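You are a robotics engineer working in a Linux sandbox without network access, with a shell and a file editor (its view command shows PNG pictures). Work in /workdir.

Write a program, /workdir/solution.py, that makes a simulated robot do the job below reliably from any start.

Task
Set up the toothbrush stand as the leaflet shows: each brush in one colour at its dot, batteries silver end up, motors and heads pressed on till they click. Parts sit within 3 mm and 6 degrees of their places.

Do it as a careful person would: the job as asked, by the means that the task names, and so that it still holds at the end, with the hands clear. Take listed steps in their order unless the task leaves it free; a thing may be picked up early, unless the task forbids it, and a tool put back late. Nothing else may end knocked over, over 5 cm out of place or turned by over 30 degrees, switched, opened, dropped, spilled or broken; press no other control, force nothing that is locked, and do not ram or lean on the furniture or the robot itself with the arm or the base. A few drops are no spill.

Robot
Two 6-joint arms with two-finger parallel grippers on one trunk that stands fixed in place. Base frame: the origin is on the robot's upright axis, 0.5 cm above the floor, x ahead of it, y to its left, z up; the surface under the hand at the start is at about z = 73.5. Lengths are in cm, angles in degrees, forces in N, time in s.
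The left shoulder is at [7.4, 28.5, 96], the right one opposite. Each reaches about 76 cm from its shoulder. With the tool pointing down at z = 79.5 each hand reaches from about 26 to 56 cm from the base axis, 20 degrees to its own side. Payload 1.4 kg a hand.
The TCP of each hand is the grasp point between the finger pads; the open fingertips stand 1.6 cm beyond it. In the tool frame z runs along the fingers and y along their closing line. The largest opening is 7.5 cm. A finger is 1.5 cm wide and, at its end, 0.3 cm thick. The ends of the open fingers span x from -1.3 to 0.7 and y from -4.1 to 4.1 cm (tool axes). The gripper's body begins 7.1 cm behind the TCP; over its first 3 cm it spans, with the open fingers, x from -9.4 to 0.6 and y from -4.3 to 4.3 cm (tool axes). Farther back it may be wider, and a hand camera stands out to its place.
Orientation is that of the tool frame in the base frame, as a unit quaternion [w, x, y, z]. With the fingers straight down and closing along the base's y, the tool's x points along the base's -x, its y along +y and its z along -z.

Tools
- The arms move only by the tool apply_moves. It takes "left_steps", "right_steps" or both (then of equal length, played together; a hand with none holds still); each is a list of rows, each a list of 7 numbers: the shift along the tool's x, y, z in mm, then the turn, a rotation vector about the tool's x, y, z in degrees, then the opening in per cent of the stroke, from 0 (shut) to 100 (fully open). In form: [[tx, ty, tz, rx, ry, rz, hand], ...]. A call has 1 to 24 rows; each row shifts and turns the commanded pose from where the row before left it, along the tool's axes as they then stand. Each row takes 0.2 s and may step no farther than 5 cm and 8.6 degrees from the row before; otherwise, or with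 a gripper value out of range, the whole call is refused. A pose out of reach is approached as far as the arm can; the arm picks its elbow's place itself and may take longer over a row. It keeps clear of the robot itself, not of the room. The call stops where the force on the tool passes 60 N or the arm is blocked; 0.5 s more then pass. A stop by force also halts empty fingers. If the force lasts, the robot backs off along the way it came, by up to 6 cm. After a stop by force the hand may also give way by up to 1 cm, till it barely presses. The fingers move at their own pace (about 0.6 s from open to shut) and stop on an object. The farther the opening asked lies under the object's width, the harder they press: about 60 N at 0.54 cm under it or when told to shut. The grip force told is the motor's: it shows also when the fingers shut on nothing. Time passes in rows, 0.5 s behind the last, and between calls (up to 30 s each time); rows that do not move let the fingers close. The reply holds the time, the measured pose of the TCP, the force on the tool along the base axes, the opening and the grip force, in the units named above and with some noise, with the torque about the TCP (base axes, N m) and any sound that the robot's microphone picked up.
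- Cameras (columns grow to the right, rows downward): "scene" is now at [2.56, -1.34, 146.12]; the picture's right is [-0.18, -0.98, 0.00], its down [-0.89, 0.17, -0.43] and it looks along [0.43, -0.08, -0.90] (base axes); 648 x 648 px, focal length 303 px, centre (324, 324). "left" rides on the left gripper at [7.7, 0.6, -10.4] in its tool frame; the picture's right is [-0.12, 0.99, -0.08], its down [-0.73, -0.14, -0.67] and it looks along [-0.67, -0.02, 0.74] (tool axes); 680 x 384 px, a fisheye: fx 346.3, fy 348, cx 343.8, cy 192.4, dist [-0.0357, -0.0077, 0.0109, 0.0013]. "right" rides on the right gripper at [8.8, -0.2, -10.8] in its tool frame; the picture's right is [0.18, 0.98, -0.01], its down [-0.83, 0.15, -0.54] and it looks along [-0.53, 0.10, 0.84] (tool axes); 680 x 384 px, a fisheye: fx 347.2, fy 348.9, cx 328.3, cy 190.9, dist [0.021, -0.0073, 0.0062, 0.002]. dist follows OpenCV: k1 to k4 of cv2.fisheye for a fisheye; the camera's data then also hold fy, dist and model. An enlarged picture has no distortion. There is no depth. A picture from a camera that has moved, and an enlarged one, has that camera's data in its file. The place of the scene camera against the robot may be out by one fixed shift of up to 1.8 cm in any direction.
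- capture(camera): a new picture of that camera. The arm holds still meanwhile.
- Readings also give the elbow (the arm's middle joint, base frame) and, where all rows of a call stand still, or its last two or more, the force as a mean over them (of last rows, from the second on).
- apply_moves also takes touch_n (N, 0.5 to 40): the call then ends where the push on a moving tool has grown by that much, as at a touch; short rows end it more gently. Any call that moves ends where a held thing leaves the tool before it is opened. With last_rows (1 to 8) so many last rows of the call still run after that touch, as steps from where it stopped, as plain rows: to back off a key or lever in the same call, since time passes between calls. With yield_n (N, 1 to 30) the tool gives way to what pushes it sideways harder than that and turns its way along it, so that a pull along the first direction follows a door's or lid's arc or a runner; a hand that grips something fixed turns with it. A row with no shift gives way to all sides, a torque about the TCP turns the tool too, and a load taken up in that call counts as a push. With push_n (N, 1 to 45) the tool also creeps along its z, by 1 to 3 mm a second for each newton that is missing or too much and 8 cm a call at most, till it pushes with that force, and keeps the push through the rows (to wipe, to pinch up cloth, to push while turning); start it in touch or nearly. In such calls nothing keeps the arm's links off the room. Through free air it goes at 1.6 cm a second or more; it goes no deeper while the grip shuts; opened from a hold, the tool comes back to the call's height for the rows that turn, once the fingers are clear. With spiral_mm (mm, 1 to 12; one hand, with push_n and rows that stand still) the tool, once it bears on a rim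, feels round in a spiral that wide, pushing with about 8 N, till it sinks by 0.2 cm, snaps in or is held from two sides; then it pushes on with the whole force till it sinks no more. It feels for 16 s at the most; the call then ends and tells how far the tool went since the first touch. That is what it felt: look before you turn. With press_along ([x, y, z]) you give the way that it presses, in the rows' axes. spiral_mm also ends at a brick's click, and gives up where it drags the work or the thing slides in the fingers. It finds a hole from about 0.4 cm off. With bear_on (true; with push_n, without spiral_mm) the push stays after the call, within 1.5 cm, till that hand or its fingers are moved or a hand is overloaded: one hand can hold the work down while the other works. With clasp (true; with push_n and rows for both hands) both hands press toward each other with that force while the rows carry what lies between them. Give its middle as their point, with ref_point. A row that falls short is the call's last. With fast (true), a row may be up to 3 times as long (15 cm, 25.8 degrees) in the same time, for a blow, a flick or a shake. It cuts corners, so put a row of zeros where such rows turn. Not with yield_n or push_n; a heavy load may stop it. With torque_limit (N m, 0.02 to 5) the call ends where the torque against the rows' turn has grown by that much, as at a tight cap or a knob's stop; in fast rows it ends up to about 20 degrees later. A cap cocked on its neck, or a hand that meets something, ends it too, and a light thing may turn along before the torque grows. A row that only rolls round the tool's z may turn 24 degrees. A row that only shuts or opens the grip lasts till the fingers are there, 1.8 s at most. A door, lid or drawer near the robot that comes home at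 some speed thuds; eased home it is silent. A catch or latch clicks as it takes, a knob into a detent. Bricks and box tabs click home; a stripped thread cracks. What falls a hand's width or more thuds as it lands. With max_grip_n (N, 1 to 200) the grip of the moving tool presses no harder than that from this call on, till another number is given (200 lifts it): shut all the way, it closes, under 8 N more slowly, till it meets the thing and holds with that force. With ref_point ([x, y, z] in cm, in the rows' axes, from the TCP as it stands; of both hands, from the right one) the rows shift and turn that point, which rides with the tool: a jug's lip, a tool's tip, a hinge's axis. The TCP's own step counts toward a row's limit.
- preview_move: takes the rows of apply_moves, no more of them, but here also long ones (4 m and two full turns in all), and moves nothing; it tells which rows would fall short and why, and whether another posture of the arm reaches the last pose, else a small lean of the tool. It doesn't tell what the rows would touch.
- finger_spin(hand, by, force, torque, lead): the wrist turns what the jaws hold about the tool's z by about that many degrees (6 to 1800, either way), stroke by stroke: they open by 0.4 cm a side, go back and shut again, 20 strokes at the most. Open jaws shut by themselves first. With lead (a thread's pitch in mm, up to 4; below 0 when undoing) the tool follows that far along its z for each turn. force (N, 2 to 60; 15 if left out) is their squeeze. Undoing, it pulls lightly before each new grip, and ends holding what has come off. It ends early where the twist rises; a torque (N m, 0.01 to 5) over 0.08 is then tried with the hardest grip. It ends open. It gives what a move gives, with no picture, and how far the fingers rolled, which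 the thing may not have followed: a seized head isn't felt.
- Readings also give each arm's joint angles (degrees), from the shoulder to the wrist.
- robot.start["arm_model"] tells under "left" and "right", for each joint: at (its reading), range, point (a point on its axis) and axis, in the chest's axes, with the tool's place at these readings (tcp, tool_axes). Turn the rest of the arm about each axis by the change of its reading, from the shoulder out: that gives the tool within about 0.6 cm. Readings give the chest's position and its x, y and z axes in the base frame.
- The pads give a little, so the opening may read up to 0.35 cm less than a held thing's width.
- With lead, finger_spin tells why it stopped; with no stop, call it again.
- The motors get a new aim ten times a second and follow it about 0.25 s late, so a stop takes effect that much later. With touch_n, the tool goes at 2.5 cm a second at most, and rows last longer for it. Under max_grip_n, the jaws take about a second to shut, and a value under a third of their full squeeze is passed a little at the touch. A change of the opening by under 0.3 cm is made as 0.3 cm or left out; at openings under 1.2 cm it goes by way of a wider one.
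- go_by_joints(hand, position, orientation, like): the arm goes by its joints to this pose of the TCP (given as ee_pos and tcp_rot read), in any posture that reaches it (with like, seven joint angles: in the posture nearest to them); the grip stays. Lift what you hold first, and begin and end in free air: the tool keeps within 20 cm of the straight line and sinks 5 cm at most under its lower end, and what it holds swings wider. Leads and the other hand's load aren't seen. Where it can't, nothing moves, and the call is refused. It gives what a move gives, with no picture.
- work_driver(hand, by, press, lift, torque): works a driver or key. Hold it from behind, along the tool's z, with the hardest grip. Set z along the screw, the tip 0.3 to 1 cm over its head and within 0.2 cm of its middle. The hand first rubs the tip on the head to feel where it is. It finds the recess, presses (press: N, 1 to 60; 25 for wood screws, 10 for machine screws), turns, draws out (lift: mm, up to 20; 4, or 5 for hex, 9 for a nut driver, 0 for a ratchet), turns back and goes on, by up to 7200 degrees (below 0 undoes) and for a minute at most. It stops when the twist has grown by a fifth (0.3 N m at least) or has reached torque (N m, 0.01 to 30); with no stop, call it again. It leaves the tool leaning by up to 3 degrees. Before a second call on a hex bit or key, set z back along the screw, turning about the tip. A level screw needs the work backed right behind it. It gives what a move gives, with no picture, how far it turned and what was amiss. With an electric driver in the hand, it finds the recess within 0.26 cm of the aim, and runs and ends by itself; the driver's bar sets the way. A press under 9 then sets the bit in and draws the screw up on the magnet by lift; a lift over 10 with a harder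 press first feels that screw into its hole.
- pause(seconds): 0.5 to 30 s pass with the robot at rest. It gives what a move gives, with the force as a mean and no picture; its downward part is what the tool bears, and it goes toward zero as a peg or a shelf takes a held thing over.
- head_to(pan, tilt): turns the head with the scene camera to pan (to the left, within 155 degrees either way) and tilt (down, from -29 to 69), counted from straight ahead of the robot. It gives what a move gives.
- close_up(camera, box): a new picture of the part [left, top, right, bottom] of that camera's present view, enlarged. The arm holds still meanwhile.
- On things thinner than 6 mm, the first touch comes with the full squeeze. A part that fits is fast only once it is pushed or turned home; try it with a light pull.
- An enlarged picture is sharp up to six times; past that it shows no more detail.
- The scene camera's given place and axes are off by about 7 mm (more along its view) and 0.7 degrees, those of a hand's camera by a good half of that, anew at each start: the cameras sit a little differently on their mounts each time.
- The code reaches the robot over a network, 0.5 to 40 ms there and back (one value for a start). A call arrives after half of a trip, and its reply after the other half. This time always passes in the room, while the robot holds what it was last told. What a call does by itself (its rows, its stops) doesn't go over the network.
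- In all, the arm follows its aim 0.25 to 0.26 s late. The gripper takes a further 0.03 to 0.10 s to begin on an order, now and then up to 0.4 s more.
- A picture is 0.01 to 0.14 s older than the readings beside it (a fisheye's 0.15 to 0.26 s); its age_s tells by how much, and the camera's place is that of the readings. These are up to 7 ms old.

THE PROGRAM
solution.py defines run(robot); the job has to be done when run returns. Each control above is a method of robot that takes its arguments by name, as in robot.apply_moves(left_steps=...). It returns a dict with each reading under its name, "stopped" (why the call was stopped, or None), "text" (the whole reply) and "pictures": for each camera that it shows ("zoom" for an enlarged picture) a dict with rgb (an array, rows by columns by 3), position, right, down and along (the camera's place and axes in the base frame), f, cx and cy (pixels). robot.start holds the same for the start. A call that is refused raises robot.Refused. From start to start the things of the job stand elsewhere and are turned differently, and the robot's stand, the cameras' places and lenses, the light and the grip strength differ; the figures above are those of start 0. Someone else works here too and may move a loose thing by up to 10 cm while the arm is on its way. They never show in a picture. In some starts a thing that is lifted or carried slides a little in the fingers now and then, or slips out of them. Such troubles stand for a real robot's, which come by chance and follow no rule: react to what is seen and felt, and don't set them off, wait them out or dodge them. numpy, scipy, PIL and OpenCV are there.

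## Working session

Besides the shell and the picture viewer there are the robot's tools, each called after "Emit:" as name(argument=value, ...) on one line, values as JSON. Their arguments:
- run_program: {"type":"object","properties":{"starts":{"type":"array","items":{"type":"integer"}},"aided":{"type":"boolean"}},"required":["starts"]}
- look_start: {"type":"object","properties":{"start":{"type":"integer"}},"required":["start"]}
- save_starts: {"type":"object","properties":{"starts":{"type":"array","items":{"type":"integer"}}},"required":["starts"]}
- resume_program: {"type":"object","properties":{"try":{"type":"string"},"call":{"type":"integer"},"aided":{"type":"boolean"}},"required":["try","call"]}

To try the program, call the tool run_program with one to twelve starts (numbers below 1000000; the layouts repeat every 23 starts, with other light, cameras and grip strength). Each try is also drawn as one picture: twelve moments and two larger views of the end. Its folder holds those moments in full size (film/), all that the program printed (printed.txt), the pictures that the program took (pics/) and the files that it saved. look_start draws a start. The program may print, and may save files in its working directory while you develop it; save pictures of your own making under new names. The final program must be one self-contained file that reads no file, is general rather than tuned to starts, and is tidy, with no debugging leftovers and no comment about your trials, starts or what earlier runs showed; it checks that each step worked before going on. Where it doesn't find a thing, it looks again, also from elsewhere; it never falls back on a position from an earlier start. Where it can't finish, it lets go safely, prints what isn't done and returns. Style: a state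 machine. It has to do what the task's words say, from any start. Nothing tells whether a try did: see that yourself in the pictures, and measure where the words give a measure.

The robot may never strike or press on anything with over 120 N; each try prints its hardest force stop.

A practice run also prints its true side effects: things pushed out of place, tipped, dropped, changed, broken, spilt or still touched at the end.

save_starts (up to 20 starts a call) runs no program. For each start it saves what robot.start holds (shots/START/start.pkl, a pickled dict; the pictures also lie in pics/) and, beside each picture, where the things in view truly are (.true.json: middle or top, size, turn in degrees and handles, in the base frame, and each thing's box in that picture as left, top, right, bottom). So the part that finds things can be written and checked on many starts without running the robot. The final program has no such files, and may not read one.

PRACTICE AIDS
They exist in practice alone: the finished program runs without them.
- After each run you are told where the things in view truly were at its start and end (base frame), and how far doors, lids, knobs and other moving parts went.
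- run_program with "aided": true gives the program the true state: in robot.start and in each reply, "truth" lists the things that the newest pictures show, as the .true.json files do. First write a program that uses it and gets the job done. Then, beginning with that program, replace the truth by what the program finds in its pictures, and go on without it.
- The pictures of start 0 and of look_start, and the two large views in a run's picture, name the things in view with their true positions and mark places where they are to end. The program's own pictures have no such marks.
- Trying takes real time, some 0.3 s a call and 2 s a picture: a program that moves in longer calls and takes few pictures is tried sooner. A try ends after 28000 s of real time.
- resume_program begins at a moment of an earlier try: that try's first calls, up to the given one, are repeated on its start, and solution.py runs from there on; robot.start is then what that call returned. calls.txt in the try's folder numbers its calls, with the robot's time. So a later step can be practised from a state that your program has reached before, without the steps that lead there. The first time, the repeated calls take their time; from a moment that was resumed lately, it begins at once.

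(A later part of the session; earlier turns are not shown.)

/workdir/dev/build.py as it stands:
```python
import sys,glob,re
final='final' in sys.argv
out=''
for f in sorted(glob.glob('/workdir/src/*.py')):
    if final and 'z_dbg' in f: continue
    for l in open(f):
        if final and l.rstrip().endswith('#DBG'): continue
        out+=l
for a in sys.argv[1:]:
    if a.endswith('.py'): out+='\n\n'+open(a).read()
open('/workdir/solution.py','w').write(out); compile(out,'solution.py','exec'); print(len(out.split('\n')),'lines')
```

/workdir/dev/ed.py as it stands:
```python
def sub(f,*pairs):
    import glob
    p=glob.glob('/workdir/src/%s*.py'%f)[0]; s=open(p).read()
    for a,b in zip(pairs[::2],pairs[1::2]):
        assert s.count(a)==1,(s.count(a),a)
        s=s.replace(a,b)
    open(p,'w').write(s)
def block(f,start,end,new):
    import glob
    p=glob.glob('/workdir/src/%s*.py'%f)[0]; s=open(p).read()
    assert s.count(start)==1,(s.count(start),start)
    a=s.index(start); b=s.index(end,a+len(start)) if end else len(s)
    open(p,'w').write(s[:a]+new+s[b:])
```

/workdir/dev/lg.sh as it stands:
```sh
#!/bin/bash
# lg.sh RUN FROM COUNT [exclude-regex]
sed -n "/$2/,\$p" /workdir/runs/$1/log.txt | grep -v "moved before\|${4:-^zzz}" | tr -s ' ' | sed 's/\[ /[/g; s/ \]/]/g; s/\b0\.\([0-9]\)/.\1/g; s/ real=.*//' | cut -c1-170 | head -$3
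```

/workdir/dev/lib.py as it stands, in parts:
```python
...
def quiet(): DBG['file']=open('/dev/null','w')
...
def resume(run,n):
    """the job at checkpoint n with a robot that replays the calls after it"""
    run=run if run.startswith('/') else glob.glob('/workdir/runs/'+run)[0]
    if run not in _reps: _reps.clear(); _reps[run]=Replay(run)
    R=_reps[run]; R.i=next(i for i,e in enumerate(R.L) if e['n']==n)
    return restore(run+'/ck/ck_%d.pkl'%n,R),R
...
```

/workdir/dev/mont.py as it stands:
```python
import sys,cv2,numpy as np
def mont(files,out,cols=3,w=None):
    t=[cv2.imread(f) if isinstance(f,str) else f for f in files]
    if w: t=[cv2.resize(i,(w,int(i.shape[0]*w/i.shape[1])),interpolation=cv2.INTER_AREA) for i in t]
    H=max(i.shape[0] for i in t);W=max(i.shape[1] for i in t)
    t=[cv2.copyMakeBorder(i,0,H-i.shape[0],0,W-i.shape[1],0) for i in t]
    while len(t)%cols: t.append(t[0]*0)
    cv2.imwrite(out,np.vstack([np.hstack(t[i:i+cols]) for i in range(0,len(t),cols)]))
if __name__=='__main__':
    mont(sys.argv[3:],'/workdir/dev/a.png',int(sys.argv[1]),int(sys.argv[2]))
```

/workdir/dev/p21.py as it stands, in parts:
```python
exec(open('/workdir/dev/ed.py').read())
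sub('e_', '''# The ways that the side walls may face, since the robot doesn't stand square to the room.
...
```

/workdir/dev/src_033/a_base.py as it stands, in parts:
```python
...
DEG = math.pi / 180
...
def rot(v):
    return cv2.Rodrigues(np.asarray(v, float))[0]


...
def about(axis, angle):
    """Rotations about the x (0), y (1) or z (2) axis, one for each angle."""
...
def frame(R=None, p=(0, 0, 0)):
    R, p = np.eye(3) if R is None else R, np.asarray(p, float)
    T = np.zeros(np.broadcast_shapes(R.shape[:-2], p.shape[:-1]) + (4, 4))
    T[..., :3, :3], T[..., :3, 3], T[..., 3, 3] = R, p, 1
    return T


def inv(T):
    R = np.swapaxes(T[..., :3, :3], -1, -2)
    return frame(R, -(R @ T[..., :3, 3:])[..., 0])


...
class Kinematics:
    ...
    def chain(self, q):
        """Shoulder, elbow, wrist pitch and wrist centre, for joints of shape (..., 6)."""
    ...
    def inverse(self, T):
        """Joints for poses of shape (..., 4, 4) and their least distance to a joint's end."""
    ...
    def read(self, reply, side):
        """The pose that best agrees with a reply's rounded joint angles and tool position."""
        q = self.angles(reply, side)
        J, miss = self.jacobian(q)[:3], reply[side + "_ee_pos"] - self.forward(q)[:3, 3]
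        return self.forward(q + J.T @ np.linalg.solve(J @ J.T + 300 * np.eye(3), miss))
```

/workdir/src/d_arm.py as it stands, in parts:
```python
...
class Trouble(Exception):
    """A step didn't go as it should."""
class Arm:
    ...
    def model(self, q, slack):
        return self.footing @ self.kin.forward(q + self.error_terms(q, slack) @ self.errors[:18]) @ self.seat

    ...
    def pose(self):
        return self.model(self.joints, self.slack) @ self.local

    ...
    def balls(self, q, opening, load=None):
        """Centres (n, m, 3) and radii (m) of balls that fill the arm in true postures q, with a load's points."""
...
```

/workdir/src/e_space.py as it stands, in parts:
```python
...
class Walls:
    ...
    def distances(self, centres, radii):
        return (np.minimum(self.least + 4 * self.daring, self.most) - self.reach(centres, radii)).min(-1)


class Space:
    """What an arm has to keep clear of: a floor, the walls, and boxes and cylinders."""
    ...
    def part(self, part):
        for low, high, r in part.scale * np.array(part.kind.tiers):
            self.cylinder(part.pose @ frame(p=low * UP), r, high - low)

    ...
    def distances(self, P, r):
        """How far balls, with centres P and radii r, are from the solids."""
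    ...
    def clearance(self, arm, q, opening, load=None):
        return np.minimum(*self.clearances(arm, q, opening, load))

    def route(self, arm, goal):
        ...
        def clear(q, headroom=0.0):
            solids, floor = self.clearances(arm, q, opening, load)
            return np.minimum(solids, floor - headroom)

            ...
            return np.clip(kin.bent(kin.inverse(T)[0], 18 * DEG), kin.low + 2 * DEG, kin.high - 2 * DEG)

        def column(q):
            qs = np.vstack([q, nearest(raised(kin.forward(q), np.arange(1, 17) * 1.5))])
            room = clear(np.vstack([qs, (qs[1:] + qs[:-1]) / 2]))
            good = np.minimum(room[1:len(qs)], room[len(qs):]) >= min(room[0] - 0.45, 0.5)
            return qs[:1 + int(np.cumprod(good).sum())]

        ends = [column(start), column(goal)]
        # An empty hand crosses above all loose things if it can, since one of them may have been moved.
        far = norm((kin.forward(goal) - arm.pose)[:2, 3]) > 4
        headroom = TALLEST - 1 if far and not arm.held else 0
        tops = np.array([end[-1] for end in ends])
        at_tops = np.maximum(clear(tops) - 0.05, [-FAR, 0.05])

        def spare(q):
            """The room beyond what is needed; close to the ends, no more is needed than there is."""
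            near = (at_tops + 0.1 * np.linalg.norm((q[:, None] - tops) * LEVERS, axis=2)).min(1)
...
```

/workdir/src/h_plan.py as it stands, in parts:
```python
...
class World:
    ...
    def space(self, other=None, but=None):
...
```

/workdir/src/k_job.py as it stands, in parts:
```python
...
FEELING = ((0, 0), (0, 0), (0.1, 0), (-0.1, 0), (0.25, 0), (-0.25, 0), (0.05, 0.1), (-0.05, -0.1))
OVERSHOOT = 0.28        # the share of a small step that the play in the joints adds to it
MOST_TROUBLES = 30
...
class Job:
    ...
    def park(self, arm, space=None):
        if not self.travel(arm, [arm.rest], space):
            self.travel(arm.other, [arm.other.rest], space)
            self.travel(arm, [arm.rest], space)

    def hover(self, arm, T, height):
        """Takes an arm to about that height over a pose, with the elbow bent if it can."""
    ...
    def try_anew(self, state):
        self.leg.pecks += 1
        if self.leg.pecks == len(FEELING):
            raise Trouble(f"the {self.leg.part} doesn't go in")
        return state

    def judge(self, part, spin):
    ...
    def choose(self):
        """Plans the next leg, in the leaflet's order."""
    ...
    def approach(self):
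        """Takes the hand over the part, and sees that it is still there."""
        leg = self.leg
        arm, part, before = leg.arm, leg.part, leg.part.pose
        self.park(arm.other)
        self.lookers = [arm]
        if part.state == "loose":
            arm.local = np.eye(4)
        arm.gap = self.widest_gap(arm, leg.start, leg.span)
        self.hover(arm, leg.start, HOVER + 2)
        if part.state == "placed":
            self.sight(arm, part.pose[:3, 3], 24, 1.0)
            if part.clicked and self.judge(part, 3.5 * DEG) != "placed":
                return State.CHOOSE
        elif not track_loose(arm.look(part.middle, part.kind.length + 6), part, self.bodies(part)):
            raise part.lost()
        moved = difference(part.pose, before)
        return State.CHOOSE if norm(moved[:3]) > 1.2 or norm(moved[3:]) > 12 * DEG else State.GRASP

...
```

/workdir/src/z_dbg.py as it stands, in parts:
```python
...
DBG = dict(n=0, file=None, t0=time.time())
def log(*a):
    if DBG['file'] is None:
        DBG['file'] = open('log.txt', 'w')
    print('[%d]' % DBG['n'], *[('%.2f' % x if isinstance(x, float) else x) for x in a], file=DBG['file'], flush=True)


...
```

```bash
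cd /workdir && cat > dev/t90.py <<'E'
exec(open('/workdir/dev/lib.py').read())
job,R=resume('034_start132',907)
quiet()
job.state=job.choose() if job.state.name=='CHOOSE' else job.state
arm=job.leg.arm; o=arm.other
print(job.state, 'other',o.pose[:3,3],o.pose[:3,2],o.posture/DEG,[c.round(0) for c in o.kin.chain(o.posture)])
e=next(e for e in R.L if e['n']==908); T=arm.aim
sp=Space(0,job.world.walls); sp.solids=[]; sp.arm(o,o.posture); S=sp.solids
for i,r in enumerate(e['k']['right_steps']):
    T=T@frame(rot(np.radians(r[3:6])),np.array(r[:3])/10)
    q=arm.kin.inverse(arm.model(arm.kin.inverse(T)[0],arm.slack)@arm.local)[0]
    c,rad=arm.balls(q[None],arm.opening); out=[]
    for s in S:
        sp.solids=[s]; d=sp.distances(c[0],rad); out.append((round(d.min(),1).item(),d.argmin().item()-len(rad)))
    print(i+1,T[:3,3],(q/DEG).round(0),out)
print(e['r']['right_ee_pos'],e['r']['left_ee_pos'],o.reading[:3,3])
E
python3 dev/t90.py | cut -c1-220; dev/lg.sh 034_start130 '^\[881\]' 60 "dipped|poise |moved before|creep|stand |base " | cut -c1-160
```

```text
State.CARRY other [ 27.11 -17.62  86.57] [ 0.2  -0.78 -0.6 ] [-63.57  29.51 109.31 -11.65   9.74   6.63] [array([ 7., 28., 96.]), array([ 13.,  17., 119.]), array([ 22.,  -2., 104.]), array([ 25.,  -7., 100.])]
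1 [ 46.18 -28.45  92.65] [ 2. 26. 84. 59.  1.  1.] [(3.5, -84), (3.5, -84), (3.5, -84), (3.5, -84), (3.5, -84), (3.5, -84)]
2 [ 46.1  -27.89  94.67] [ 2. 25. 80. 64.  1.  1.] [(3.5, -84), (3.5, -84), (3.5, -84), (3.5, -84), (3.5, -84), (3.5, -84)]
3 [ 46.04 -25.22  94.16] [ 6. 28. 77. 66. -0.  0.] [(3.5, -84), (3.5, -84), (3.5, -84), (3.5, -84), (3.5, -84), (3.5, -84)]
4 [ 45.88 -22.7   95.21] [ 9. 28. 74. 68. -0. -0.] [(3.5, -84), (3.5, -84), (3.5, -84), (3.5, -84), (3.5, -84), (3.5, -84)]
5 [ 45.51 -20.21  96.25] [13. 28. 72. 71. -0. -0.] [(3.5, -84), (3.5, -84), (3.5, -84), (3.5, -84), (3.5, -84), (3.5, -84)]
6 [ 44.94 -17.75  97.29] [16. 29. 69. 73. -1. -1.] [(3.5, -84), (3.5, -84), (3.5, -84), (3.5, -84), (3.5, -84), (3.5, -84)]
7 [ 44.18 -15.34  98.33] [20. 29. 67. 75. -1. -1.] [(3.5, -84), (3.5, -84), (3.5, -84), (3.5, -84), (3.5, -84), (3.5, -84)]
8 [ 43.23 -13.    99.36] [23. 29. 64. 77. -1. -1.] [(3.5, -84), (3.5, -84), (3.5, -84), (3.5, -84), (3.5, -84), (3.5, -84)]
9 [ 42.09 -10.74 100.38] [27. 29. 61. 79. -1. -1.] [(3.5, -84), (3.5, -84), (3.5, -84), (3.5, -84), (3.5, -84), (3.5, -84)]
10 [ 40.77  -8.58 101.4 ] [30. 29. 59. 81. -1. -2.] [(3.5, -84), (3.5, -84), (3.5, -84), (3.5, -84), (3.5, -84), (3.5, -8)]
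11 [ 39.28  -6.52 102.41] [34. 30. 56. 84. -1. -2.] [(3.5, -84), (3.5, -84), (3.5, -84), (3.5, -84), (3.5, -84), (3.2, -8)]
12 [ 37.63  -4.59 103.4 ] [38. 30. 54. 86. -1. -2.] [(3.5, -84), (3.5, -84), (3.5, -84), (3.5, -84), (3.5, -84), (3.0, -8)]
13 [ 36.24  -4.37 103.14] [39. 26. 60. 83. -1. -2.] [(3.5, -84), (3.5, -84), (3.5, -84), (3.5, -84), (3.5, -84), (2.4, -8)]
14 [ 36.19  -4.37 100.42] [39. 24. 69. 76. -1. -2.] [(3.5, -84), (3.5, -84), (3.5, -84), (3.5, -84), (3.5, -84), (0.3, -8)]
15 [36.1  -4.21 97.69] [39. 23. 77. 69. -1. -0.] [(3.5, -84), (3.5, -84), (3.5, -84), (2.9, -20), (2.3, -8), (-2.2, -8)]
16 [36.1  -4.17 94.97] [39. 23. 83. 63. -1. -0.] [(1.2, -8), (2.0, -8), (3.5, -84), (2.5, -20), (0.2, -8), (-4.4, -8)]
17 [35.95 -4.26 90.7 ] [39. 26. 88. 57. -1. -0.] [(-1.5, -8), (-1.1, -8), (3.5, -84), (3.5, -84), (-1.1, -8), (-2.8, -9)]
18 [35.86 -4.29 87.99] [39. 27. 93. 51. -1. -0.] [(-3.1, -8), (-3.2, -8), (3.5, -84), (3.5, -84), (-0.9, -10), (-1.5, -9)]
19 [35.79 -4.32 85.58] [39. 29. 96. 46. -1. -0.] [(-4.6, -8), (-2.6, -8), (3.5, -84), (3.5, -84), (0.2, -10), (-1.4, -2)]
20 [35.72 -4.35 83.77] [39. 30. 98. 43. -1. -0.] [(-5.7, -8), (-1.8, -9), (3.5, -84), (2.9, -2), (1.2, -11), (-2.6, -2)]
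21 [35.69 -4.36 82.57] [ 39.  31. 100.  40.  -1.  -0.] [(-6.3, -8), (-1.8, -9), (3.5, -84), (2.4, -2), (1.8, -11), (-3.3, -2)]
22 [35.66 -4.37 81.97] [ 39.  32. 100.  39.  -1.  -0.] [(-5.8, -8), (-1.9, -9), (3.5, -84), (2.1, -2), (1.9, -2), (-3.7, -2)]
23 [35.66 -4.37 81.97] [ 39.  32. 100.  39.  -1.  -0.] [(-5.8, -8), (-1.9, -9), (3.5, -84), (2.1, -2), (1.9, -2), (-3.7, -2)]
24 [35.66 -4.37 81.97] [ 39.  32. 100.  39.  -1.  -0.] [(-5.8, -8), (-1.9, -9), (3.5, -84), (2.1, -2), (1.9, -2), (-3.7, -2)]
[36.57, -4.53, 101.92] [27.92, -18.2, 87.05] [ 27.91 -18.21  87.01]
[881] sunk [.17 .15 -.04] tilt [.04 -.68] [.64 -1.8 5.5]
[881] == RELEASE tube t=1240
[884] == CHECK tube t=1245
[885] stand right 461 537 [.03 -.19 -.22 .44 -.02 -.22] 
[886] stand left 659 870 [.25 .25 .01 -.22 .22 -.71] 
[886] check tube [.83 .79] [.11 .01 -.06 -.99 -.76 -4.06] False
[886] TROUBLE the tube isn't home yet
[886] == RECOVER tube t=1245
[889] == CHOOSE tube t=1250
[889] leg tube right cost 2.71 g 40.00 .30 skew .00 4 [43.29 -10.58 74.32]
[889] == APPROACH tube t=1250
[895] stand right 587 750 [.06 -.02 .01 .04 -.04 .08] 
[895] == GRASP tube t=1260
[897] poise 1 [3, 4] [.03 -.05] .84 fold 97.24
[898] dipped [.06 -.11 -.01] 1.03 [1.26 -.1 .11]
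[899] stand right 689 894 [-.2 .18 .14 -.36 -.29 .11] 
[899] base [-.02 .01 -.01] 316 387
[899] grasp miss [.05 -.18 .02] gap 4.68
[901] poise 2 [3, 4] [-.01 .01] .04 fold 97.20
[902] creep 2.08 [-.11 -.01 -.01 -.01 0. -0.] [.01 -.43 -.06 -.13 -.19 .07]
[903] creep 0 [.12 0. .02 .01 -.01 0.] [-.11 -.43 -.08 -.14 -.18 .06]
[903] closed 1.33 1.48 9.30
[903] == TURN tube t=1272
[904] stand right 571 811 [-.21 -.11 -.02 -.19 -.96 -.15] 
[904] base [-.01 -.18 .12] 271 382
[904] held tube [.81 .83] [-.17 .21 .4 -1.38 -.75 .47]
[904] spin -3.96
[906] stand right 629 867 [-.03 -.08 0. -.14 .07 .11] 
[906] base [0. -.14 .11] 297 382
[906] held tube [.86] [-.09 .01 .2 -.39 -.21 -.66]
[906] spin .82
[906] == RELEASE tube t=1276
[909] == CHECK tube t=1282
[910] stand right 549 618 [.41 .29 -.38 .73 1.26 -.16] 
[910] check tube [.85 .81] [.01 -0. -.04 .2 -.36 4.81] False
[910] TROUBLE the tube isn't home yet
[910] == RECOVER tube t=1282
[913] == CHOOSE tube t=1287
[913] leg beaker left cost 2.10 g 35.00 .30 skew .00 3 [46.83 11.01 74.38]
[913] == APPROACH beaker t=1287
[918] loose beaker .80 .88 [-.21 .04 .08 -.35 -.12 -.78]
[918] == GRASP beaker t=1296
[921] poise 2 [3, 4] [.04 .1] 1.21 fold 54.15
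[922] dipped [.05 .05 .23] 1.63 [.97 .07 -.02]
[923] loose beaker .95 .76 [-.07 -.12 -.05 -.3 -.43 1.26]
[923] grasp miss [.16 -.22 .23] gap 7.50
[925] poise 2 [3, 4] [-.02 -.03] .36 fold 54.14
[927] closed 5.17 5.28 25.00
[928] == CARRY beaker t=1309
[931] stand left 225 265 [.02 .08 -.09 .04 -.28 .03] 
[934] stand right 999 1395 [.13 .07 .19 -.51 -.41 .61] 
[934] watch 2 1.00 .75 32.00
[935] stand left 338 415 [-.1 .01 -.01 .03 -.01 -.06] 
[936] stand right 765 1196 [.05 -.08 -.31 .3 -.33 .27] 
[936] held beaker [.62 .59 .49] [-.13 .11 .02 -.4 .88 .12]
[936] == ALIGN beaker t=1319
[938] poise 1 [3, 4] [-.03 -.01] .61 fold 77.54
[939] stand left 360 448 [-.04 -.21 .01 -.17 -.14 -.35] 
[940] stand right 898 1255 [.12 .03 .3 -.3 .65 .04] 
[940] held beaker [.65 .62 .52] [-.01 -.05 .01 -.13 .4 .07]
```

```bash
cd /workdir && python3 dev/mont.py 3 640 runs/034_start130/ov/{885,886,904,906,910,880}.jpg; sed -n '/^def tube_shapes/,/^def [bl]/p' src/c_parts.py; cat dev/t82.py; python3 dev/t82.py '03[34]*' | tail -12
```

```text
def tube_shapes(c):
    rings = ((1.63, 1.585, 3.27), (1.87, 1.255, 6), (2.12, 0.67, 9), (2.33, 0.07, 11.6))
    return [Hull(np.vstack([oval(*ring, 24) for ring in rings]), c, creases=True),
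            Lathe([(0, 0, "white"), (1.39, 0, "white"), (1.51, 0.15, "white"), (1.505, 2.11, c), (1.57, 2.11, c),
                   (1.6, 2.77, "white"), (1.598, 3.27, c), (1.3, 3.37, c)])]


def beaker_shapes(c):
exec(open('/workdir/dev/lib.py').read())
quiet()
for kind in ('tube','head'):
  for run in sorted(sum((glob.glob('/workdir/runs/'+a) for a in sys.argv[1:]),[])):
    L={e['n']:e for e in records(run) if e['r'] and e['r'].get('truth')}; out=[]
    for m in re.finditer(r'^\[(\d+)\] check ((?:\w+ )?%s) \[(.*?)\] \[(.*?)\]'%kind,open(run+'/log.txt').read(),re.M):
        n=int(m[1]); d=np.array(m[4].split(),float); name=m[2].replace(' head',' brush head')
        def tr(name):
            for k in range(n,n-6,-1):
                for t in L.get(k,{'r':{'truth':[]}})['r']['truth']:
                    if t['name'].endswith(name) and 'centre' in t: return t
        a,b=tr(name),tr('stand')
        if a and b:
            p=180 if kind=='tube' else 360; true=(a['yaw']-b['yaw']+p/2)%p-p/2; out.append('%d:%+.0f(%+.1f)'%(n,true,d[5]-true))
    print(kind,run[-12:],' '.join(out))
head /033_start50 736:+1(-1.1) 793:+0(+0.1) 849:+0(+0.1) 965:+1(-0.0) 967:+0(-0.3) 969:+0(-0.6)
head /033_start53 706:+0(-0.9) 758:+0(+0.5) 829:+0(+0.2) 964:+0(-0.9) 966:+0(-0.3) 968:+0(+0.1)
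head 033_start575 700:-1(-0.4) 761:-1(-0.3) 814:+0(-0.9) 922:-1(-0.9) 924:-1(-1.0) 926:+0(-0.6)
head /033_start63 755:+0(-0.4) 817:+1(+0.1) 877:-1(+0.6) 982:+0(-0.5) 984:+1(-0.8) 986:-1(+0.3)
head 034_start130 703:-1(+0.9) 775:-1(+0.8) 833:-1(+0.8) 985:-1(-4.0) 987:-1(+1.0) 989:-1(+1.8) 999:-1(+0.4) 1009:-1(+0.4) 1011:-1(+0.6) 1013:-1(+1.1)
head 034_start132 1009:+1(-0.5) 1081:+1(+0.4) 1156:+0(+0.3) 1281:+1(-0.7) 1283:+1(-0.7) 1285:+0(-0.5)
head 034_start134 608:+1(+0.0) 672:+1(+0.1) 725:-1(+0.8) 850:+1(-1.1) 852:+1(-4.3) 854:-1(+0.1)
head 034_start136 662:-1(-0.8) 711:+1(-0.3) 772:+0(+0.2) 883:-1(-4.3) 885:+1(-0.7) 887:+0(-2.6) 897:-1(+1.0) 907:-1(-3.1) 909:+1(-1.1) 911:+0(-0.9)
head /034_start45 662:+0(+0.9) 712:+1(-0.1) 812:+0(+0.6) 1000:+0(-0.4) 1002:+1(-0.4) 1004:+0(-0.4)
head /034_start68 690:+0(-0.4) 749:+1(+0.1) 834:+2(-0.0) 998:+0(-0.6) 1000:+1(-0.8) 1002:+2(-1.2)
head /034_start81 639:+1(+0.9) 721:+1(+0.1) 786:+0(+0.3) 1103:+1(+0.7) 1105:+1(+0.1) 1107:+0(-0.7) 1143:+1(+0.6) 1145:+1(+0.3) 1147:+0(-0.2)
head /034_start91 668:+0(-1.3) 734:+0(-0.3) 792:+0(-0.1) 925:+0(-0.8) 927:+0(+0.1) 929:+0(-0.5)
```

View /workdir/dev/a.png

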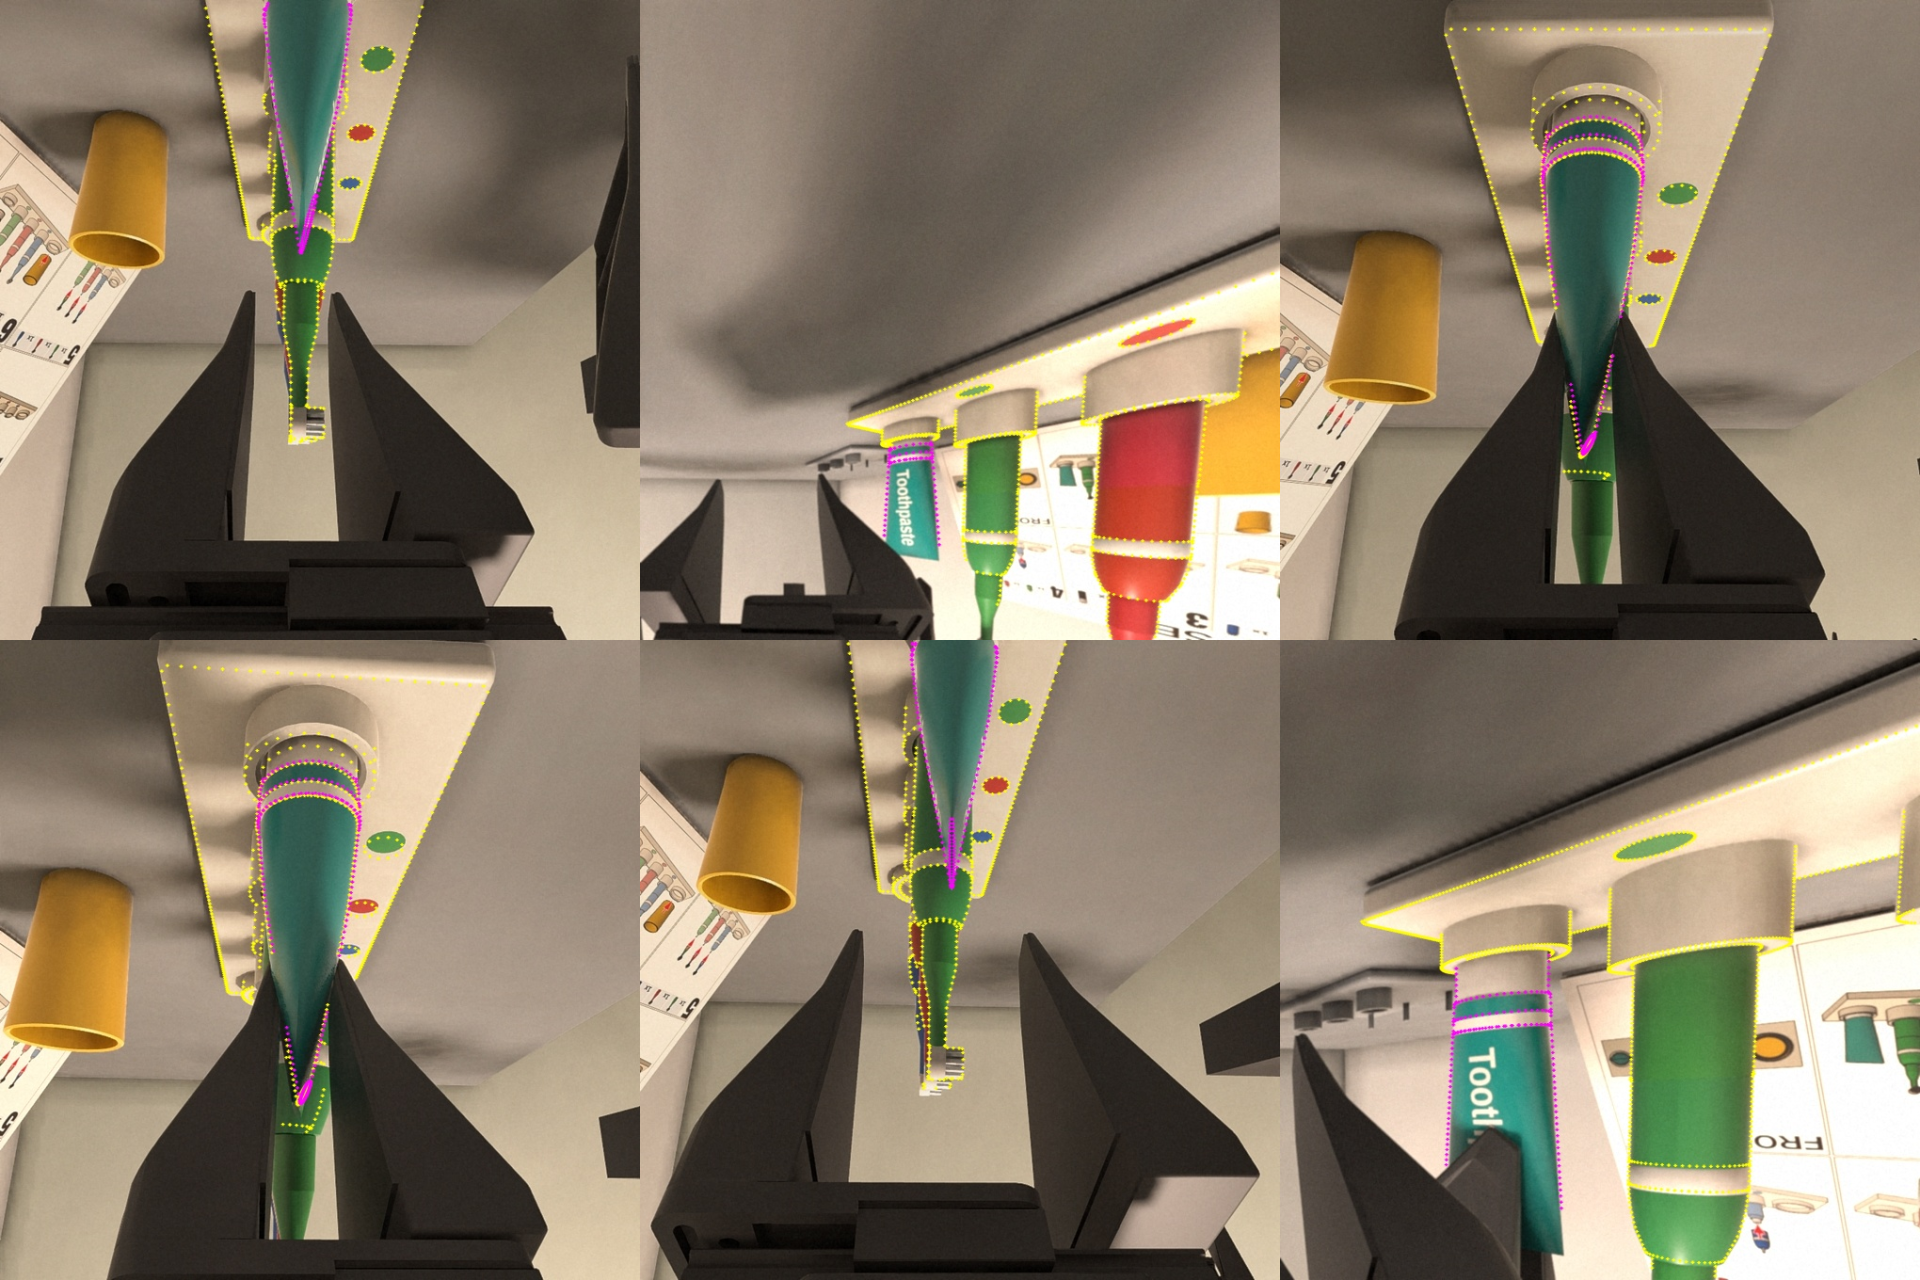

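```bash
cd /workdir && python3 dev/t82.py '03[134]*' '029*' | grep ^tube
```

```text
tube /029_start29 742:+5(-1.1) 769:+1(+1.7) 818:+1(+1.4)
tube /029_start31 850:-2(+2.1) 910:-2(-0.8)
tube /029_start32 818:+1(-1.3) 899:+1(+0.5)
tube /029_start35 1044:+1(-1.1) 1099:+1(+0.6)
tube /029_start43 819:-1(+1.1) 883:-1(-1.9)
tube /029_start47 791:-3(+0.3) 865:-3(-1.5) 889:+1(-0.3) 904:+1(+1.8)
tube /029_start51 783:+0(-0.4) 856:+0(+1.4) 892:+0(+1.6)
tube /029_start69 
tube 031_start161 809:-4(-0.2) 831:+0(+3.5) 904:-3(+0.2) 920:-3(+1.1)
tube /031_start28 926:+3(+0.5) 999:+3(-0.2)
tube 031_start322 
tube 031_start391 
tube /031_start54 877:+1(+2.2) 1035:+2(-0.6)
tube /031_start58 935:+1(-2.0) 1011:+1(+1.3)
tube /031_start66 1078:-1(+3.6) 1134:-1(-0.4)
tube /031_start74 830:-12(-1.7) 852:+0(+5.1) 929:-2(+0.6) 945:-2(+1.6)
tube 033_start253 814:-2(+1.4) 888:-2(+1.4)
tube 033_start322 802:-1(-0.5) 867:-1(-0.1)
tube 033_start391 830:-2(-0.0) 905:-2(+0.2) 944:-2(+0.8)
tube /033_start45 
tube /033_start50 904:+0(-0.2) 971:+0(+0.4)
tube /033_start53 872:-2(+1.3) 970:-2(-0.1)
tube 033_start575 868:+1(-0.8) 928:+1(-0.1)
tube /033_start63 922:-1(+0.2) 988:-1(+1.2)
tube 034_start130 886:+1(-5.1) 910:+5(-0.2) 974:-1(+0.6) 991:-1(-1.2) 1015:-1(+1.5)
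tube 034_start132 1219:+0(-0.2) 1287:+0(+1.4)
tube 034_start134 788:+1(-0.1) 856:+1(+0.6)
tube 034_start136 823:+0(-0.0) 889:+0(-0.6) 913:+0(-0.1)
tube /034_start45 916:+1(-0.5) 1006:+1(-0.2)
tube /034_start68 932:+1(-0.3) 1004:+1(+0.3)
tube /034_start81 1093:+4(-1.8) 1109:+4(+1.3) 1132:+2(-0.8) 1149:+2(+1.1)
tube /034_start91 868:+0(-0.5) 931:+0(+1.9)
```

```bash
cd /workdir && cat > dev/p22.py <<'E'
exec(open('/workdir/dev/ed.py').read())
sub('e_','''        ends = [column(start), column(goal)]
''','''        if clear(goal[None])[0] < -1.5:
            return None
        ends = [column(start), column(goal)]
''')
sub('k_','''        self.leg.pecks += 1
        if self.leg.pecks == len(FEELING):
            raise Trouble(f"the {self.leg.part} doesn't go in")
        return state
''','''        """Counts a try at getting the part in. A round part gets a twist, to the side where there is more room."""
        leg, arm = self.leg, self.leg.arm
        leg.pecks += 1
        if leg.pecks == len(FEELING):
            raise Trouble(f"the {leg.part} doesn't go in")
        if not leg.part.kind.period:
            goals = leg.goal @ frame(about(2, np.radians([TWIST, -TWIST])))
            q, room = arm.kin.inverse(goals @ inv(arm.hold))
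            room = np.minimum(room / (8 * DEG), self.world.space(arm.other).clearance(arm, q, arm.opening + 1))
            leg.goal = goals[room.argmax()] if room.max() > 0.2 else leg.goal
            log('twist', room)  #DBG
        return state
''',
'''OVERSHOOT = 0.28 ''','''TWIST = 7               # degrees
OVERSHOOT = 0.28 ''',
'''        self.lookers = [arm]
        self.hover(arm, leg.goal @ inv(arm.hold), 3.0''','''        self.lookers = [arm]
        if not leg.pecks:
            self.park(arm.other)
        self.hover(arm, leg.goal @ inv(arm.hold), 3.0''')
E
python3 dev/p22.py; ls runs/034_start132/ck | grep ck_7; cat > dev/y.py <<'E'
RESUME='/workdir/runs/034_start132/ck/ck_728.pkl'
STOP=lambda job: job.state.name=='CHECK' or job.troubles>1
E
python3 dev/build.py dev/y.py; sed -n '726,730p' runs/034_start132/calls.txt | cut -c1-100
```

```text
ck_71.pkl
ck_728.pkl
ck_736.pkl
ck_751.pkl
ck_758.pkl
ck_766.pkl
ck_776.pkl
ck_784.pkl
ck_795.pkl
2953 lines
726 1044.5 s apply_moves
727 1044.5 s close_up
728 1044.8 s close_up
729 1047.4 s apply_moves
730 1048.7 s apply_moves
```

Emit:
resume_program(try="034_start132", call=728, aided=true)

```text
start 132: the program ran to its end; ended at 1091 s after 40 calls; force stops 0; side effects: none; picture: runs/035_start132/film.png
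truly, at the start (base frame, cm): toothbrush stand middle [46.9, -22.0, 75.7], turned -100.0 degrees; blue brush handle middle [32.1, -53.7, 77.1], turned -62.0 degrees; battery middle [35.6, -17.0, 76.1], turned -83.0 degrees; red brush handle middle [34.9, -4.4, 77.1], turned -152.0 degrees; battery middle [36.8, -25.2, 76.1], turned -95.0 degrees; green brush handle middle [56.6, 9.0, 77.1], turned 166.0 degrees; battery middle [55.2, -65.6, 76.1], turned 102.0 degrees; yellow rinsing beaker middle [34.9, -44.3, 77.8], turned -47.0 degrees; teal toothpaste tube middle [56.8, -15.0, 79.2], turned -38.0 degrees; blue brush motor middle [65.8, 0.4, 75.0], turned -81.0 degrees; blue brush head middle [51.6, -47.0, 77.5], turned -85.0 degrees; red brush motor middle [59.3, 0.4, 75.0], turned -73.0 degrees; red brush head middle [52.4, -43.5, 77.5], turned -88.0 degrees; green brush motor middle [65.1, 11.9, 75.0], turned 180.0 degrees; green brush head middle [54.1, -50.8, 77.5], turned -104.0 degrees; spares holder middle [50.7, -47.9, 74.8], turned -89.0 degrees
truly, at the end (base frame, cm): toothbrush stand middle [46.9, -22.0, 75.7], turned -100.0 degrees; blue brush handle middle [47.8, -17.9, 78.6], turned -3.0 degrees; battery middle [45.9, -28.6, 80.8], turned -107.0 degrees; red brush handle middle [46.9, -23.2, 78.6], turned -161.0 degrees; battery middle [46.9, -23.3, 80.8], turned -87.0 degrees; green brush handle middle [45.9, -28.6, 78.6], turned 123.0 degrees; battery middle [47.8, -17.9, 80.8], turned 165.0 degrees; yellow rinsing beaker middle [34.9, -44.3, 77.8], turned -47.0 degrees; teal toothpaste tube middle [56.8, -15.0, 79.2], turned -38.0 degrees; blue brush motor middle [47.8, -17.9, 84.5], turned 108.0 degrees; blue brush head middle [51.6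, -47.0, 77.5], turned -85.0 degrees; red brush motor middle [46.9, -23.2, 84.5], turned 132.0 degrees; red brush head middle [52.4, -43.5, 77.5], turned -88.0 degrees; green brush motor middle [45.9, -28.6, 84.5], turned 26.0 degrees; green brush head middle [54.1, -50.8, 77.5], turned -104.0 degrees; spares holder middle [50.7, -47.9, 74.8], turned -89.0 degrees
```

```bash
cd /workdir && grep -E "twist|seen at|REPLY" runs/035_start132/log.txt
cat > dev/tidy.py <<'E'
import ast,re,collections
src=open('/workdir/solution.py').read(); tree=ast.parse(src)
loads=collections.Counter()
for n in ast.walk(tree):
    if isinstance(n,ast.Name) and isinstance(n.ctx,ast.Load): loads[n.id]+=1
    if isinstance(n,ast.Attribute) and isinstance(n.ctx,ast.Load): loads[n.attr]+=1
states={s.lower() for s in re.findall(r'(\w+) = auto',src)}
for n in ast.walk(tree):
    if isinstance(n,(ast.FunctionDef,ast.ClassDef)) and not loads[n.name] and not n.name.startswith('__') and n.name not in states: print('unused def',n.name)
    if isinstance(n,ast.Attribute) and isinstance(n.ctx,ast.Store) and not loads[n.attr]: print('unused attr',n.attr,n.lineno)
    if isinstance(n,ast.Name) and isinstance(n.ctx,ast.Store) and not loads[n.id] and n.id!='_': print('unused name',n.id,n.lineno)
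    if isinstance(n,(ast.Import,ast.ImportFrom)):
        for a in n.names:
            if not loads[a.asname or a.name]: print('unused import',a.name)
    if isinstance(n,ast.FunctionDef):
        used={m.id for m in ast.walk(n) if isinstance(m,ast.Name) and isinstance(m.ctx,ast.Load)}
        for a in n.args.args:
            if a.arg not in used and a.arg not in('self','cls'): print('unused arg',n.name,a.arg)
        for m in ast.walk(n):
            if isinstance(m,ast.Name) and isinstance(m.ctx,ast.Store) and m.id not in used and m.id!='_': print('unused local',n.name,m.id)
calls=collections.defaultdict(list)
for n in ast.walk(tree):
    if isinstance(n,ast.Call): calls[getattr(n.func,'id',getattr(n.func,'attr',None))].append(n)
for c in [tree]+[c for c in tree.body if isinstance(c,ast.ClassDef)]:
  for n in c.body:
    if isinstance(n,ast.FunctionDef) and n.args.defaults:
        args=[a.arg for a in n.args.args if a.arg not in('self','cls')]; cs=calls[c.name if n.name=='__init__' else n.name]
        for i in range(len(args)-len(n.args.defaults),len(args)):
            given=[len(k.args)>i or any(w.arg==args[i] for w in k.keywords) or any(isinstance(a,ast.Starred) for a in k.args) for k in cs]
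            if not any(given): print('never given',n.name,args[i])
            elif all(given): print('always given',n.name,args[i])
print('long',[(i+1,len(l)) for i,l in enumerate(src.split('\n')) if len(l)>130])
print(re.findall(r'.*(?:DBG|log\(|show\(|pickle|open\().*',src))
E
python3 dev/build.py final; python3 dev/tidy.py
```

```text
[734] seen at [ 0.02  0.05 -0.09] False
[736] twist [0.91 0.91]
[752] seen at [-0.17  0.04 -0.62] True
[764] REPLY None ['heard: snap']
2778 lines
unused def wrap
always given oval count
never given blobs least
never given lying roll
always given outlooks asides
always given __init__ pose
always given __init__ others
always given __init__ spacing
always given __init__ side
never given __init__ clear
always given play still
always given line pace
always given dip within
always given __init__ focus
always given __init__ other
long [(1310, 136), (1568, 133), (1999, 131), (2352, 131)]
['    return np.log(light + 0.004) / 2.2']
```

```bash
cd /workdir && sed -n 1,45p src/a_base.py; cat src/f_see.py
```

```text
import contextlib
import copy
import itertools
import math
import re
from dataclasses import dataclass
from enum import Enum, auto

import cv2
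import numpy as np
from scipy.linalg import block_diag
from scipy.sparse.csgraph import dijkstra
from scipy.spatial import ConvexHull
from scipy.spatial.transform import Rotation

UP = np.array([0.0, 0.0, 1.0])
DEG = math.pi / 180


# ---------------------------------------------------------------- geometry

def unit(v):
    v = np.asarray(v, float)
    return v / np.maximum(np.linalg.norm(v, axis=-1, keepdims=True), 1e-12)


def norm(v):
    return float(np.linalg.norm(v))


def wrap(a):
    return (a + math.pi) % (2 * math.pi) - math.pi


def angle_between(a, b):
    return math.acos(float(np.clip(unit(a) @ unit(b), -1, 1)))


def rot(v):
    return cv2.Rodrigues(np.asarray(v, float))[0]


def rotvec(R):
    return Rotation.from_matrix(R).as_rotvec()



# ---------------------------------------------------------- finding things

VIVID = ("red", "green", "blue", "teal", "yellow")
WIDE_STAGES = ((3, 10), (2, 8), (2, 6), (2, 4), (1, 3), (1, 2))


def paint_map(view):
    """For each pixel the vivid paint that it plainly shows, and the one that it may show; 0 stands for none."""
    if view.paints is None:
        tones = cv2.GaussianBlur(tone(LINEAR)[view.rgb], (0, 0), 0.9)
        light = tones.mean(2)
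        hue = tones - light[..., None]
        plain = (light > np.percentile(light[::4, ::4], 30)) & (np.linalg.norm(hue, axis=2) < 0.4)
        hue -= np.median(np.vstack([hue[::4, ::4][plain[::4, ::4]], np.zeros(3)]), axis=0)
        ids = np.array([PAINT_ID[c] for c in VIVID])
        likeness = hue @ unit(PAINT_HUE[ids]).T.astype(np.float32)
        best = likeness.argmax(2)
        enough = 0.12 + 0.19 * np.linalg.norm(PAINT_HUE[ids], axis=1)
        view.paints = np.uint8([np.where(likeness.max(2) > share * enough[best], ids[best], 0) for share in (1, 0.45)])
    return view.paints


def blobs(mask, least=12):
    """The pixels (column, row) of each patch in a mask."""
    _, labels, stats, _ = cv2.connectedComponentsWithStats(mask.astype(np.uint8))
    return [np.argwhere(labels[y:y + h, x:x + w] == i)[:, ::-1] + [x, y]
            for i, (x, y, w, h, area) in enumerate(stats) if i and area >= least]


def find_stand(view):
    """Tries the stand on each pair of coloured dots. Returns how many edges bear out the best try, and the stand."""
    dots, tries = [], []
    for colour in COLOURS:
        for pixels in blobs(paint_map(view)[0] == PAINT_ID[colour]):
            flat = view.on_level(pixels, TABLE + PLATE_TOP)
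            small, large = 2 * np.sqrt(np.abs(np.linalg.eigvalsh(np.cov(flat[:, :2].T))))
            if 0.3 < small and large < min(1.25, 2.2 * small):
                dots.append((colour, flat.mean(0)))
    for ((ca, a), (cb, b)), (i, j) in itertools.product(itertools.permutations(dots, 2), ((0, 1), (1, 2), (0, 2))):
        scale = norm(b - a) / (SOCKET_X[j] - SOCKET_X[i])
        if ca != cb and 0.75 < scale < 1.25:
            colours = [next(c for c in COLOURS if c not in (ca, cb))] * 3
            colours[i], colours[j] = ca, cb
            pose = frame(about(2, bearing(b - a)), a) @ frame(p=-scale * np.array([SOCKET_X[i], DOT_Y, PLATE_TOP]))
            stand = Stand(colours, pose, scale)
            outline = Outline(view, stand, (), 8, 2)
            tries.append((best_shift([outline], 2, 2)[1] * min(len(outline.P), 100), stand))
    given, best = view.pose, (0, None)
    for _, stand in sorted(tries, key=lambda t: -t[0])[:4]:
        fit = Fit().loosen(view, leeway(2, 4)).watch([view], [stand]).solve(WIDE_STAGES)
        merit = (fit.share(stand) - 0.5) * fit.support[id(stand)][0]
        view.pose, best = given, max(best, (merit, stand), key=lambda found: found[0])
    return best


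def guesses(view, stand):
    """Poses that a view of the stand may have: as given, as the dots suggest, and with each socket taken for the next."""
    given = view.pose
    yield given
    view.pose = given
    found = find_stand(view)[1]
    if found and norm(difference(found.pose, stand.pose) * [1, 1, 0, 0, 0, 40]) < 15:
        seen = inv(found.pose) @ given
        yield stand.pose @ frame(seen[:3, :3], seen[:3, 3] * stand.scale / found.scale)
    for way in (1, -1):
        yield shifted(given, way * stand.pitch)


def sight_stand(view, stand, reach):
    """Sets the view's pose by the stand. Returns how well that pins it down, or None where it doesn't."""
    found = [(0.55, view.pose, None)]
    if view.inside(view.project(stand.point([[x, 0, top] for x, _, _, top in RINGS]))).sum() >= 3:
        for view.pose in guesses(view, stand):
            fit = Fit().loosen(view, leeway(2, 6)).watch([view], [stand])
            aim_view(view, [stand], (), reach, 3)
            good, count = fit.solve(WIDE_STAGES).support[id(stand)]
            log('sight' if len(found) == 1 else 'resight', fit.support[id(stand)], difference(view.pose, found[0][1]) / np.repeat([1, DEG], 3))  #DBG
            found.append((good / max(count, 110), view.pose, fit.spread(view)))
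            if found[-1][0] > 0.72:
                break
    _, view.pose, spread = max(found, key=lambda f: f[0])
    return spread


def fix_mount(arm, views):
    """Finds where the hand's camera really sits, from the fingers in its pictures."""
    found = []
    for view in views:
        seen = View(arm.lens | {"rgb": view.rgb}, view.mount)
        fingers, palm = Body(view.own.shapes[:4], np.eye(4)), Body(view.own.shapes[4:5], np.eye(4))
        aim_view(seen, [fingers], [palm], 30, 3)
        fit = Fit().loosen(seen, leeway(0.4, 0.12), view.mount).watch([seen], [fingers], [palm])
        share = fit.solve(((3, 14), *WIDE_STAGES)).share(fingers)
        found.append((share, difference(seen.pose, view.mount)))
    top = max(share for share, _ in found)
    fix = np.median([x for share, x in found if share > 0.8 * top], axis=0)
    log('mount', arm.side, np.array([share for share, _ in found]), fix / np.repeat([1, DEG], 3))  #DBG
    arm.mount_fix = nudged(arm.mount, fix) @ inv(arm.mount)


def carry(T, point):
    """How a point and its axes move when the frame T shifts (cm) and turns (degrees) along its own axes."""
    R = T[:3, :3]
    return np.block([[R, np.cross(R.T, point - T[:3, 3]).T * DEG], [0 * R, R * DEG]])


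class Calibration:
    """Works out both arms' joint errors, and the stand's place and size, from sightings of the stand."""

    def __init__(self, arms, stand):
        self.arms, self.stand, self.sightings = arms, stand, []

    def add(self, view, reach):
        spread = sight_stand(view, self.stand, reach)
        if spread is not None:
            seen = inv(self.stand.pose) @ view.pose
            seen[:3, 3] /= self.stand.scale
            weight = np.linalg.inv(3 * spread + np.linalg.inv(leeway(0.05, 0.1)))
            self.sightings.append((view.arm, view.joints, view.slack, view.mount, seen, weight))

    def solve(self):
        stand, n = self.stand, len(ERROR_MEAN)
        x = np.r_[self.arms[0].errors, self.arms[1].errors, stand.pose[:3, 3], bearing(stand.pose[:3, 0]), stand.scale]
        mean = np.r_[ERROR_MEAN, ERROR_MEAN, x[-5:-3], TABLE, x[-2], 0.97]
        prior = np.diag(np.r_[ERROR_SIZE, ERROR_SIZE, 10, 10, 1, 1, 0.05] ** -2.0)
        for trust in (1e4, 1e3, 100, 30, 20, 20):
            H, g = prior.copy(), prior @ (mean - x)
            for arm, q, slack, mount, seen, weight in self.sightings:
                tool = arm.model(q, slack)
                modelled = tool @ arm.mount_fix @ mount
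                measured = stand.pose @ frame(seen[:3, :3], seen[:3, 3] * stand.scale)
                eye, lever = modelled[:3, 3], measured[:3, 3] - stand.pose[:3, 3]
                J = np.zeros((6, len(x)))
                own = J[:, n * self.arms.index(arm):]
                own[:, :18] = arm.kin.jacobian(q, eye) @ arm.error_terms(q, slack)
                own[:, 18:n] = np.c_[carry(tool, eye), carry(frame(p=arm.kin.base), eye)]
                J[:3, -5:-2], J[:, -2], J[:3, -1] = -np.eye(3), -np.r_[np.cross(UP, lever), UP], -lever / stand.scale
                miss = difference(measured, modelled)
                W = weight / (1 + miss @ weight @ miss / trust)
                H, g = H + J.T @ W @ J, g + J.T @ W @ miss
            x = x + np.linalg.solve(H, g)
            for i, arm in enumerate(self.arms):
                arm.set_errors(x[n * i:n * i + n])
            stand.pose, stand.scale = frame(about(2, x[-2]), x[-5:-2]), x[-1]
        log('calibration', len(self.sightings), x[-5:-2], x[-2] / DEG, '%.3f' % x[-1], 'sd', np.sqrt(np.diag(np.linalg.inv(H)))[-5:] * [1, 1, 1, 57, 100], x[:6], x[n:n + 6])  #DBG
```

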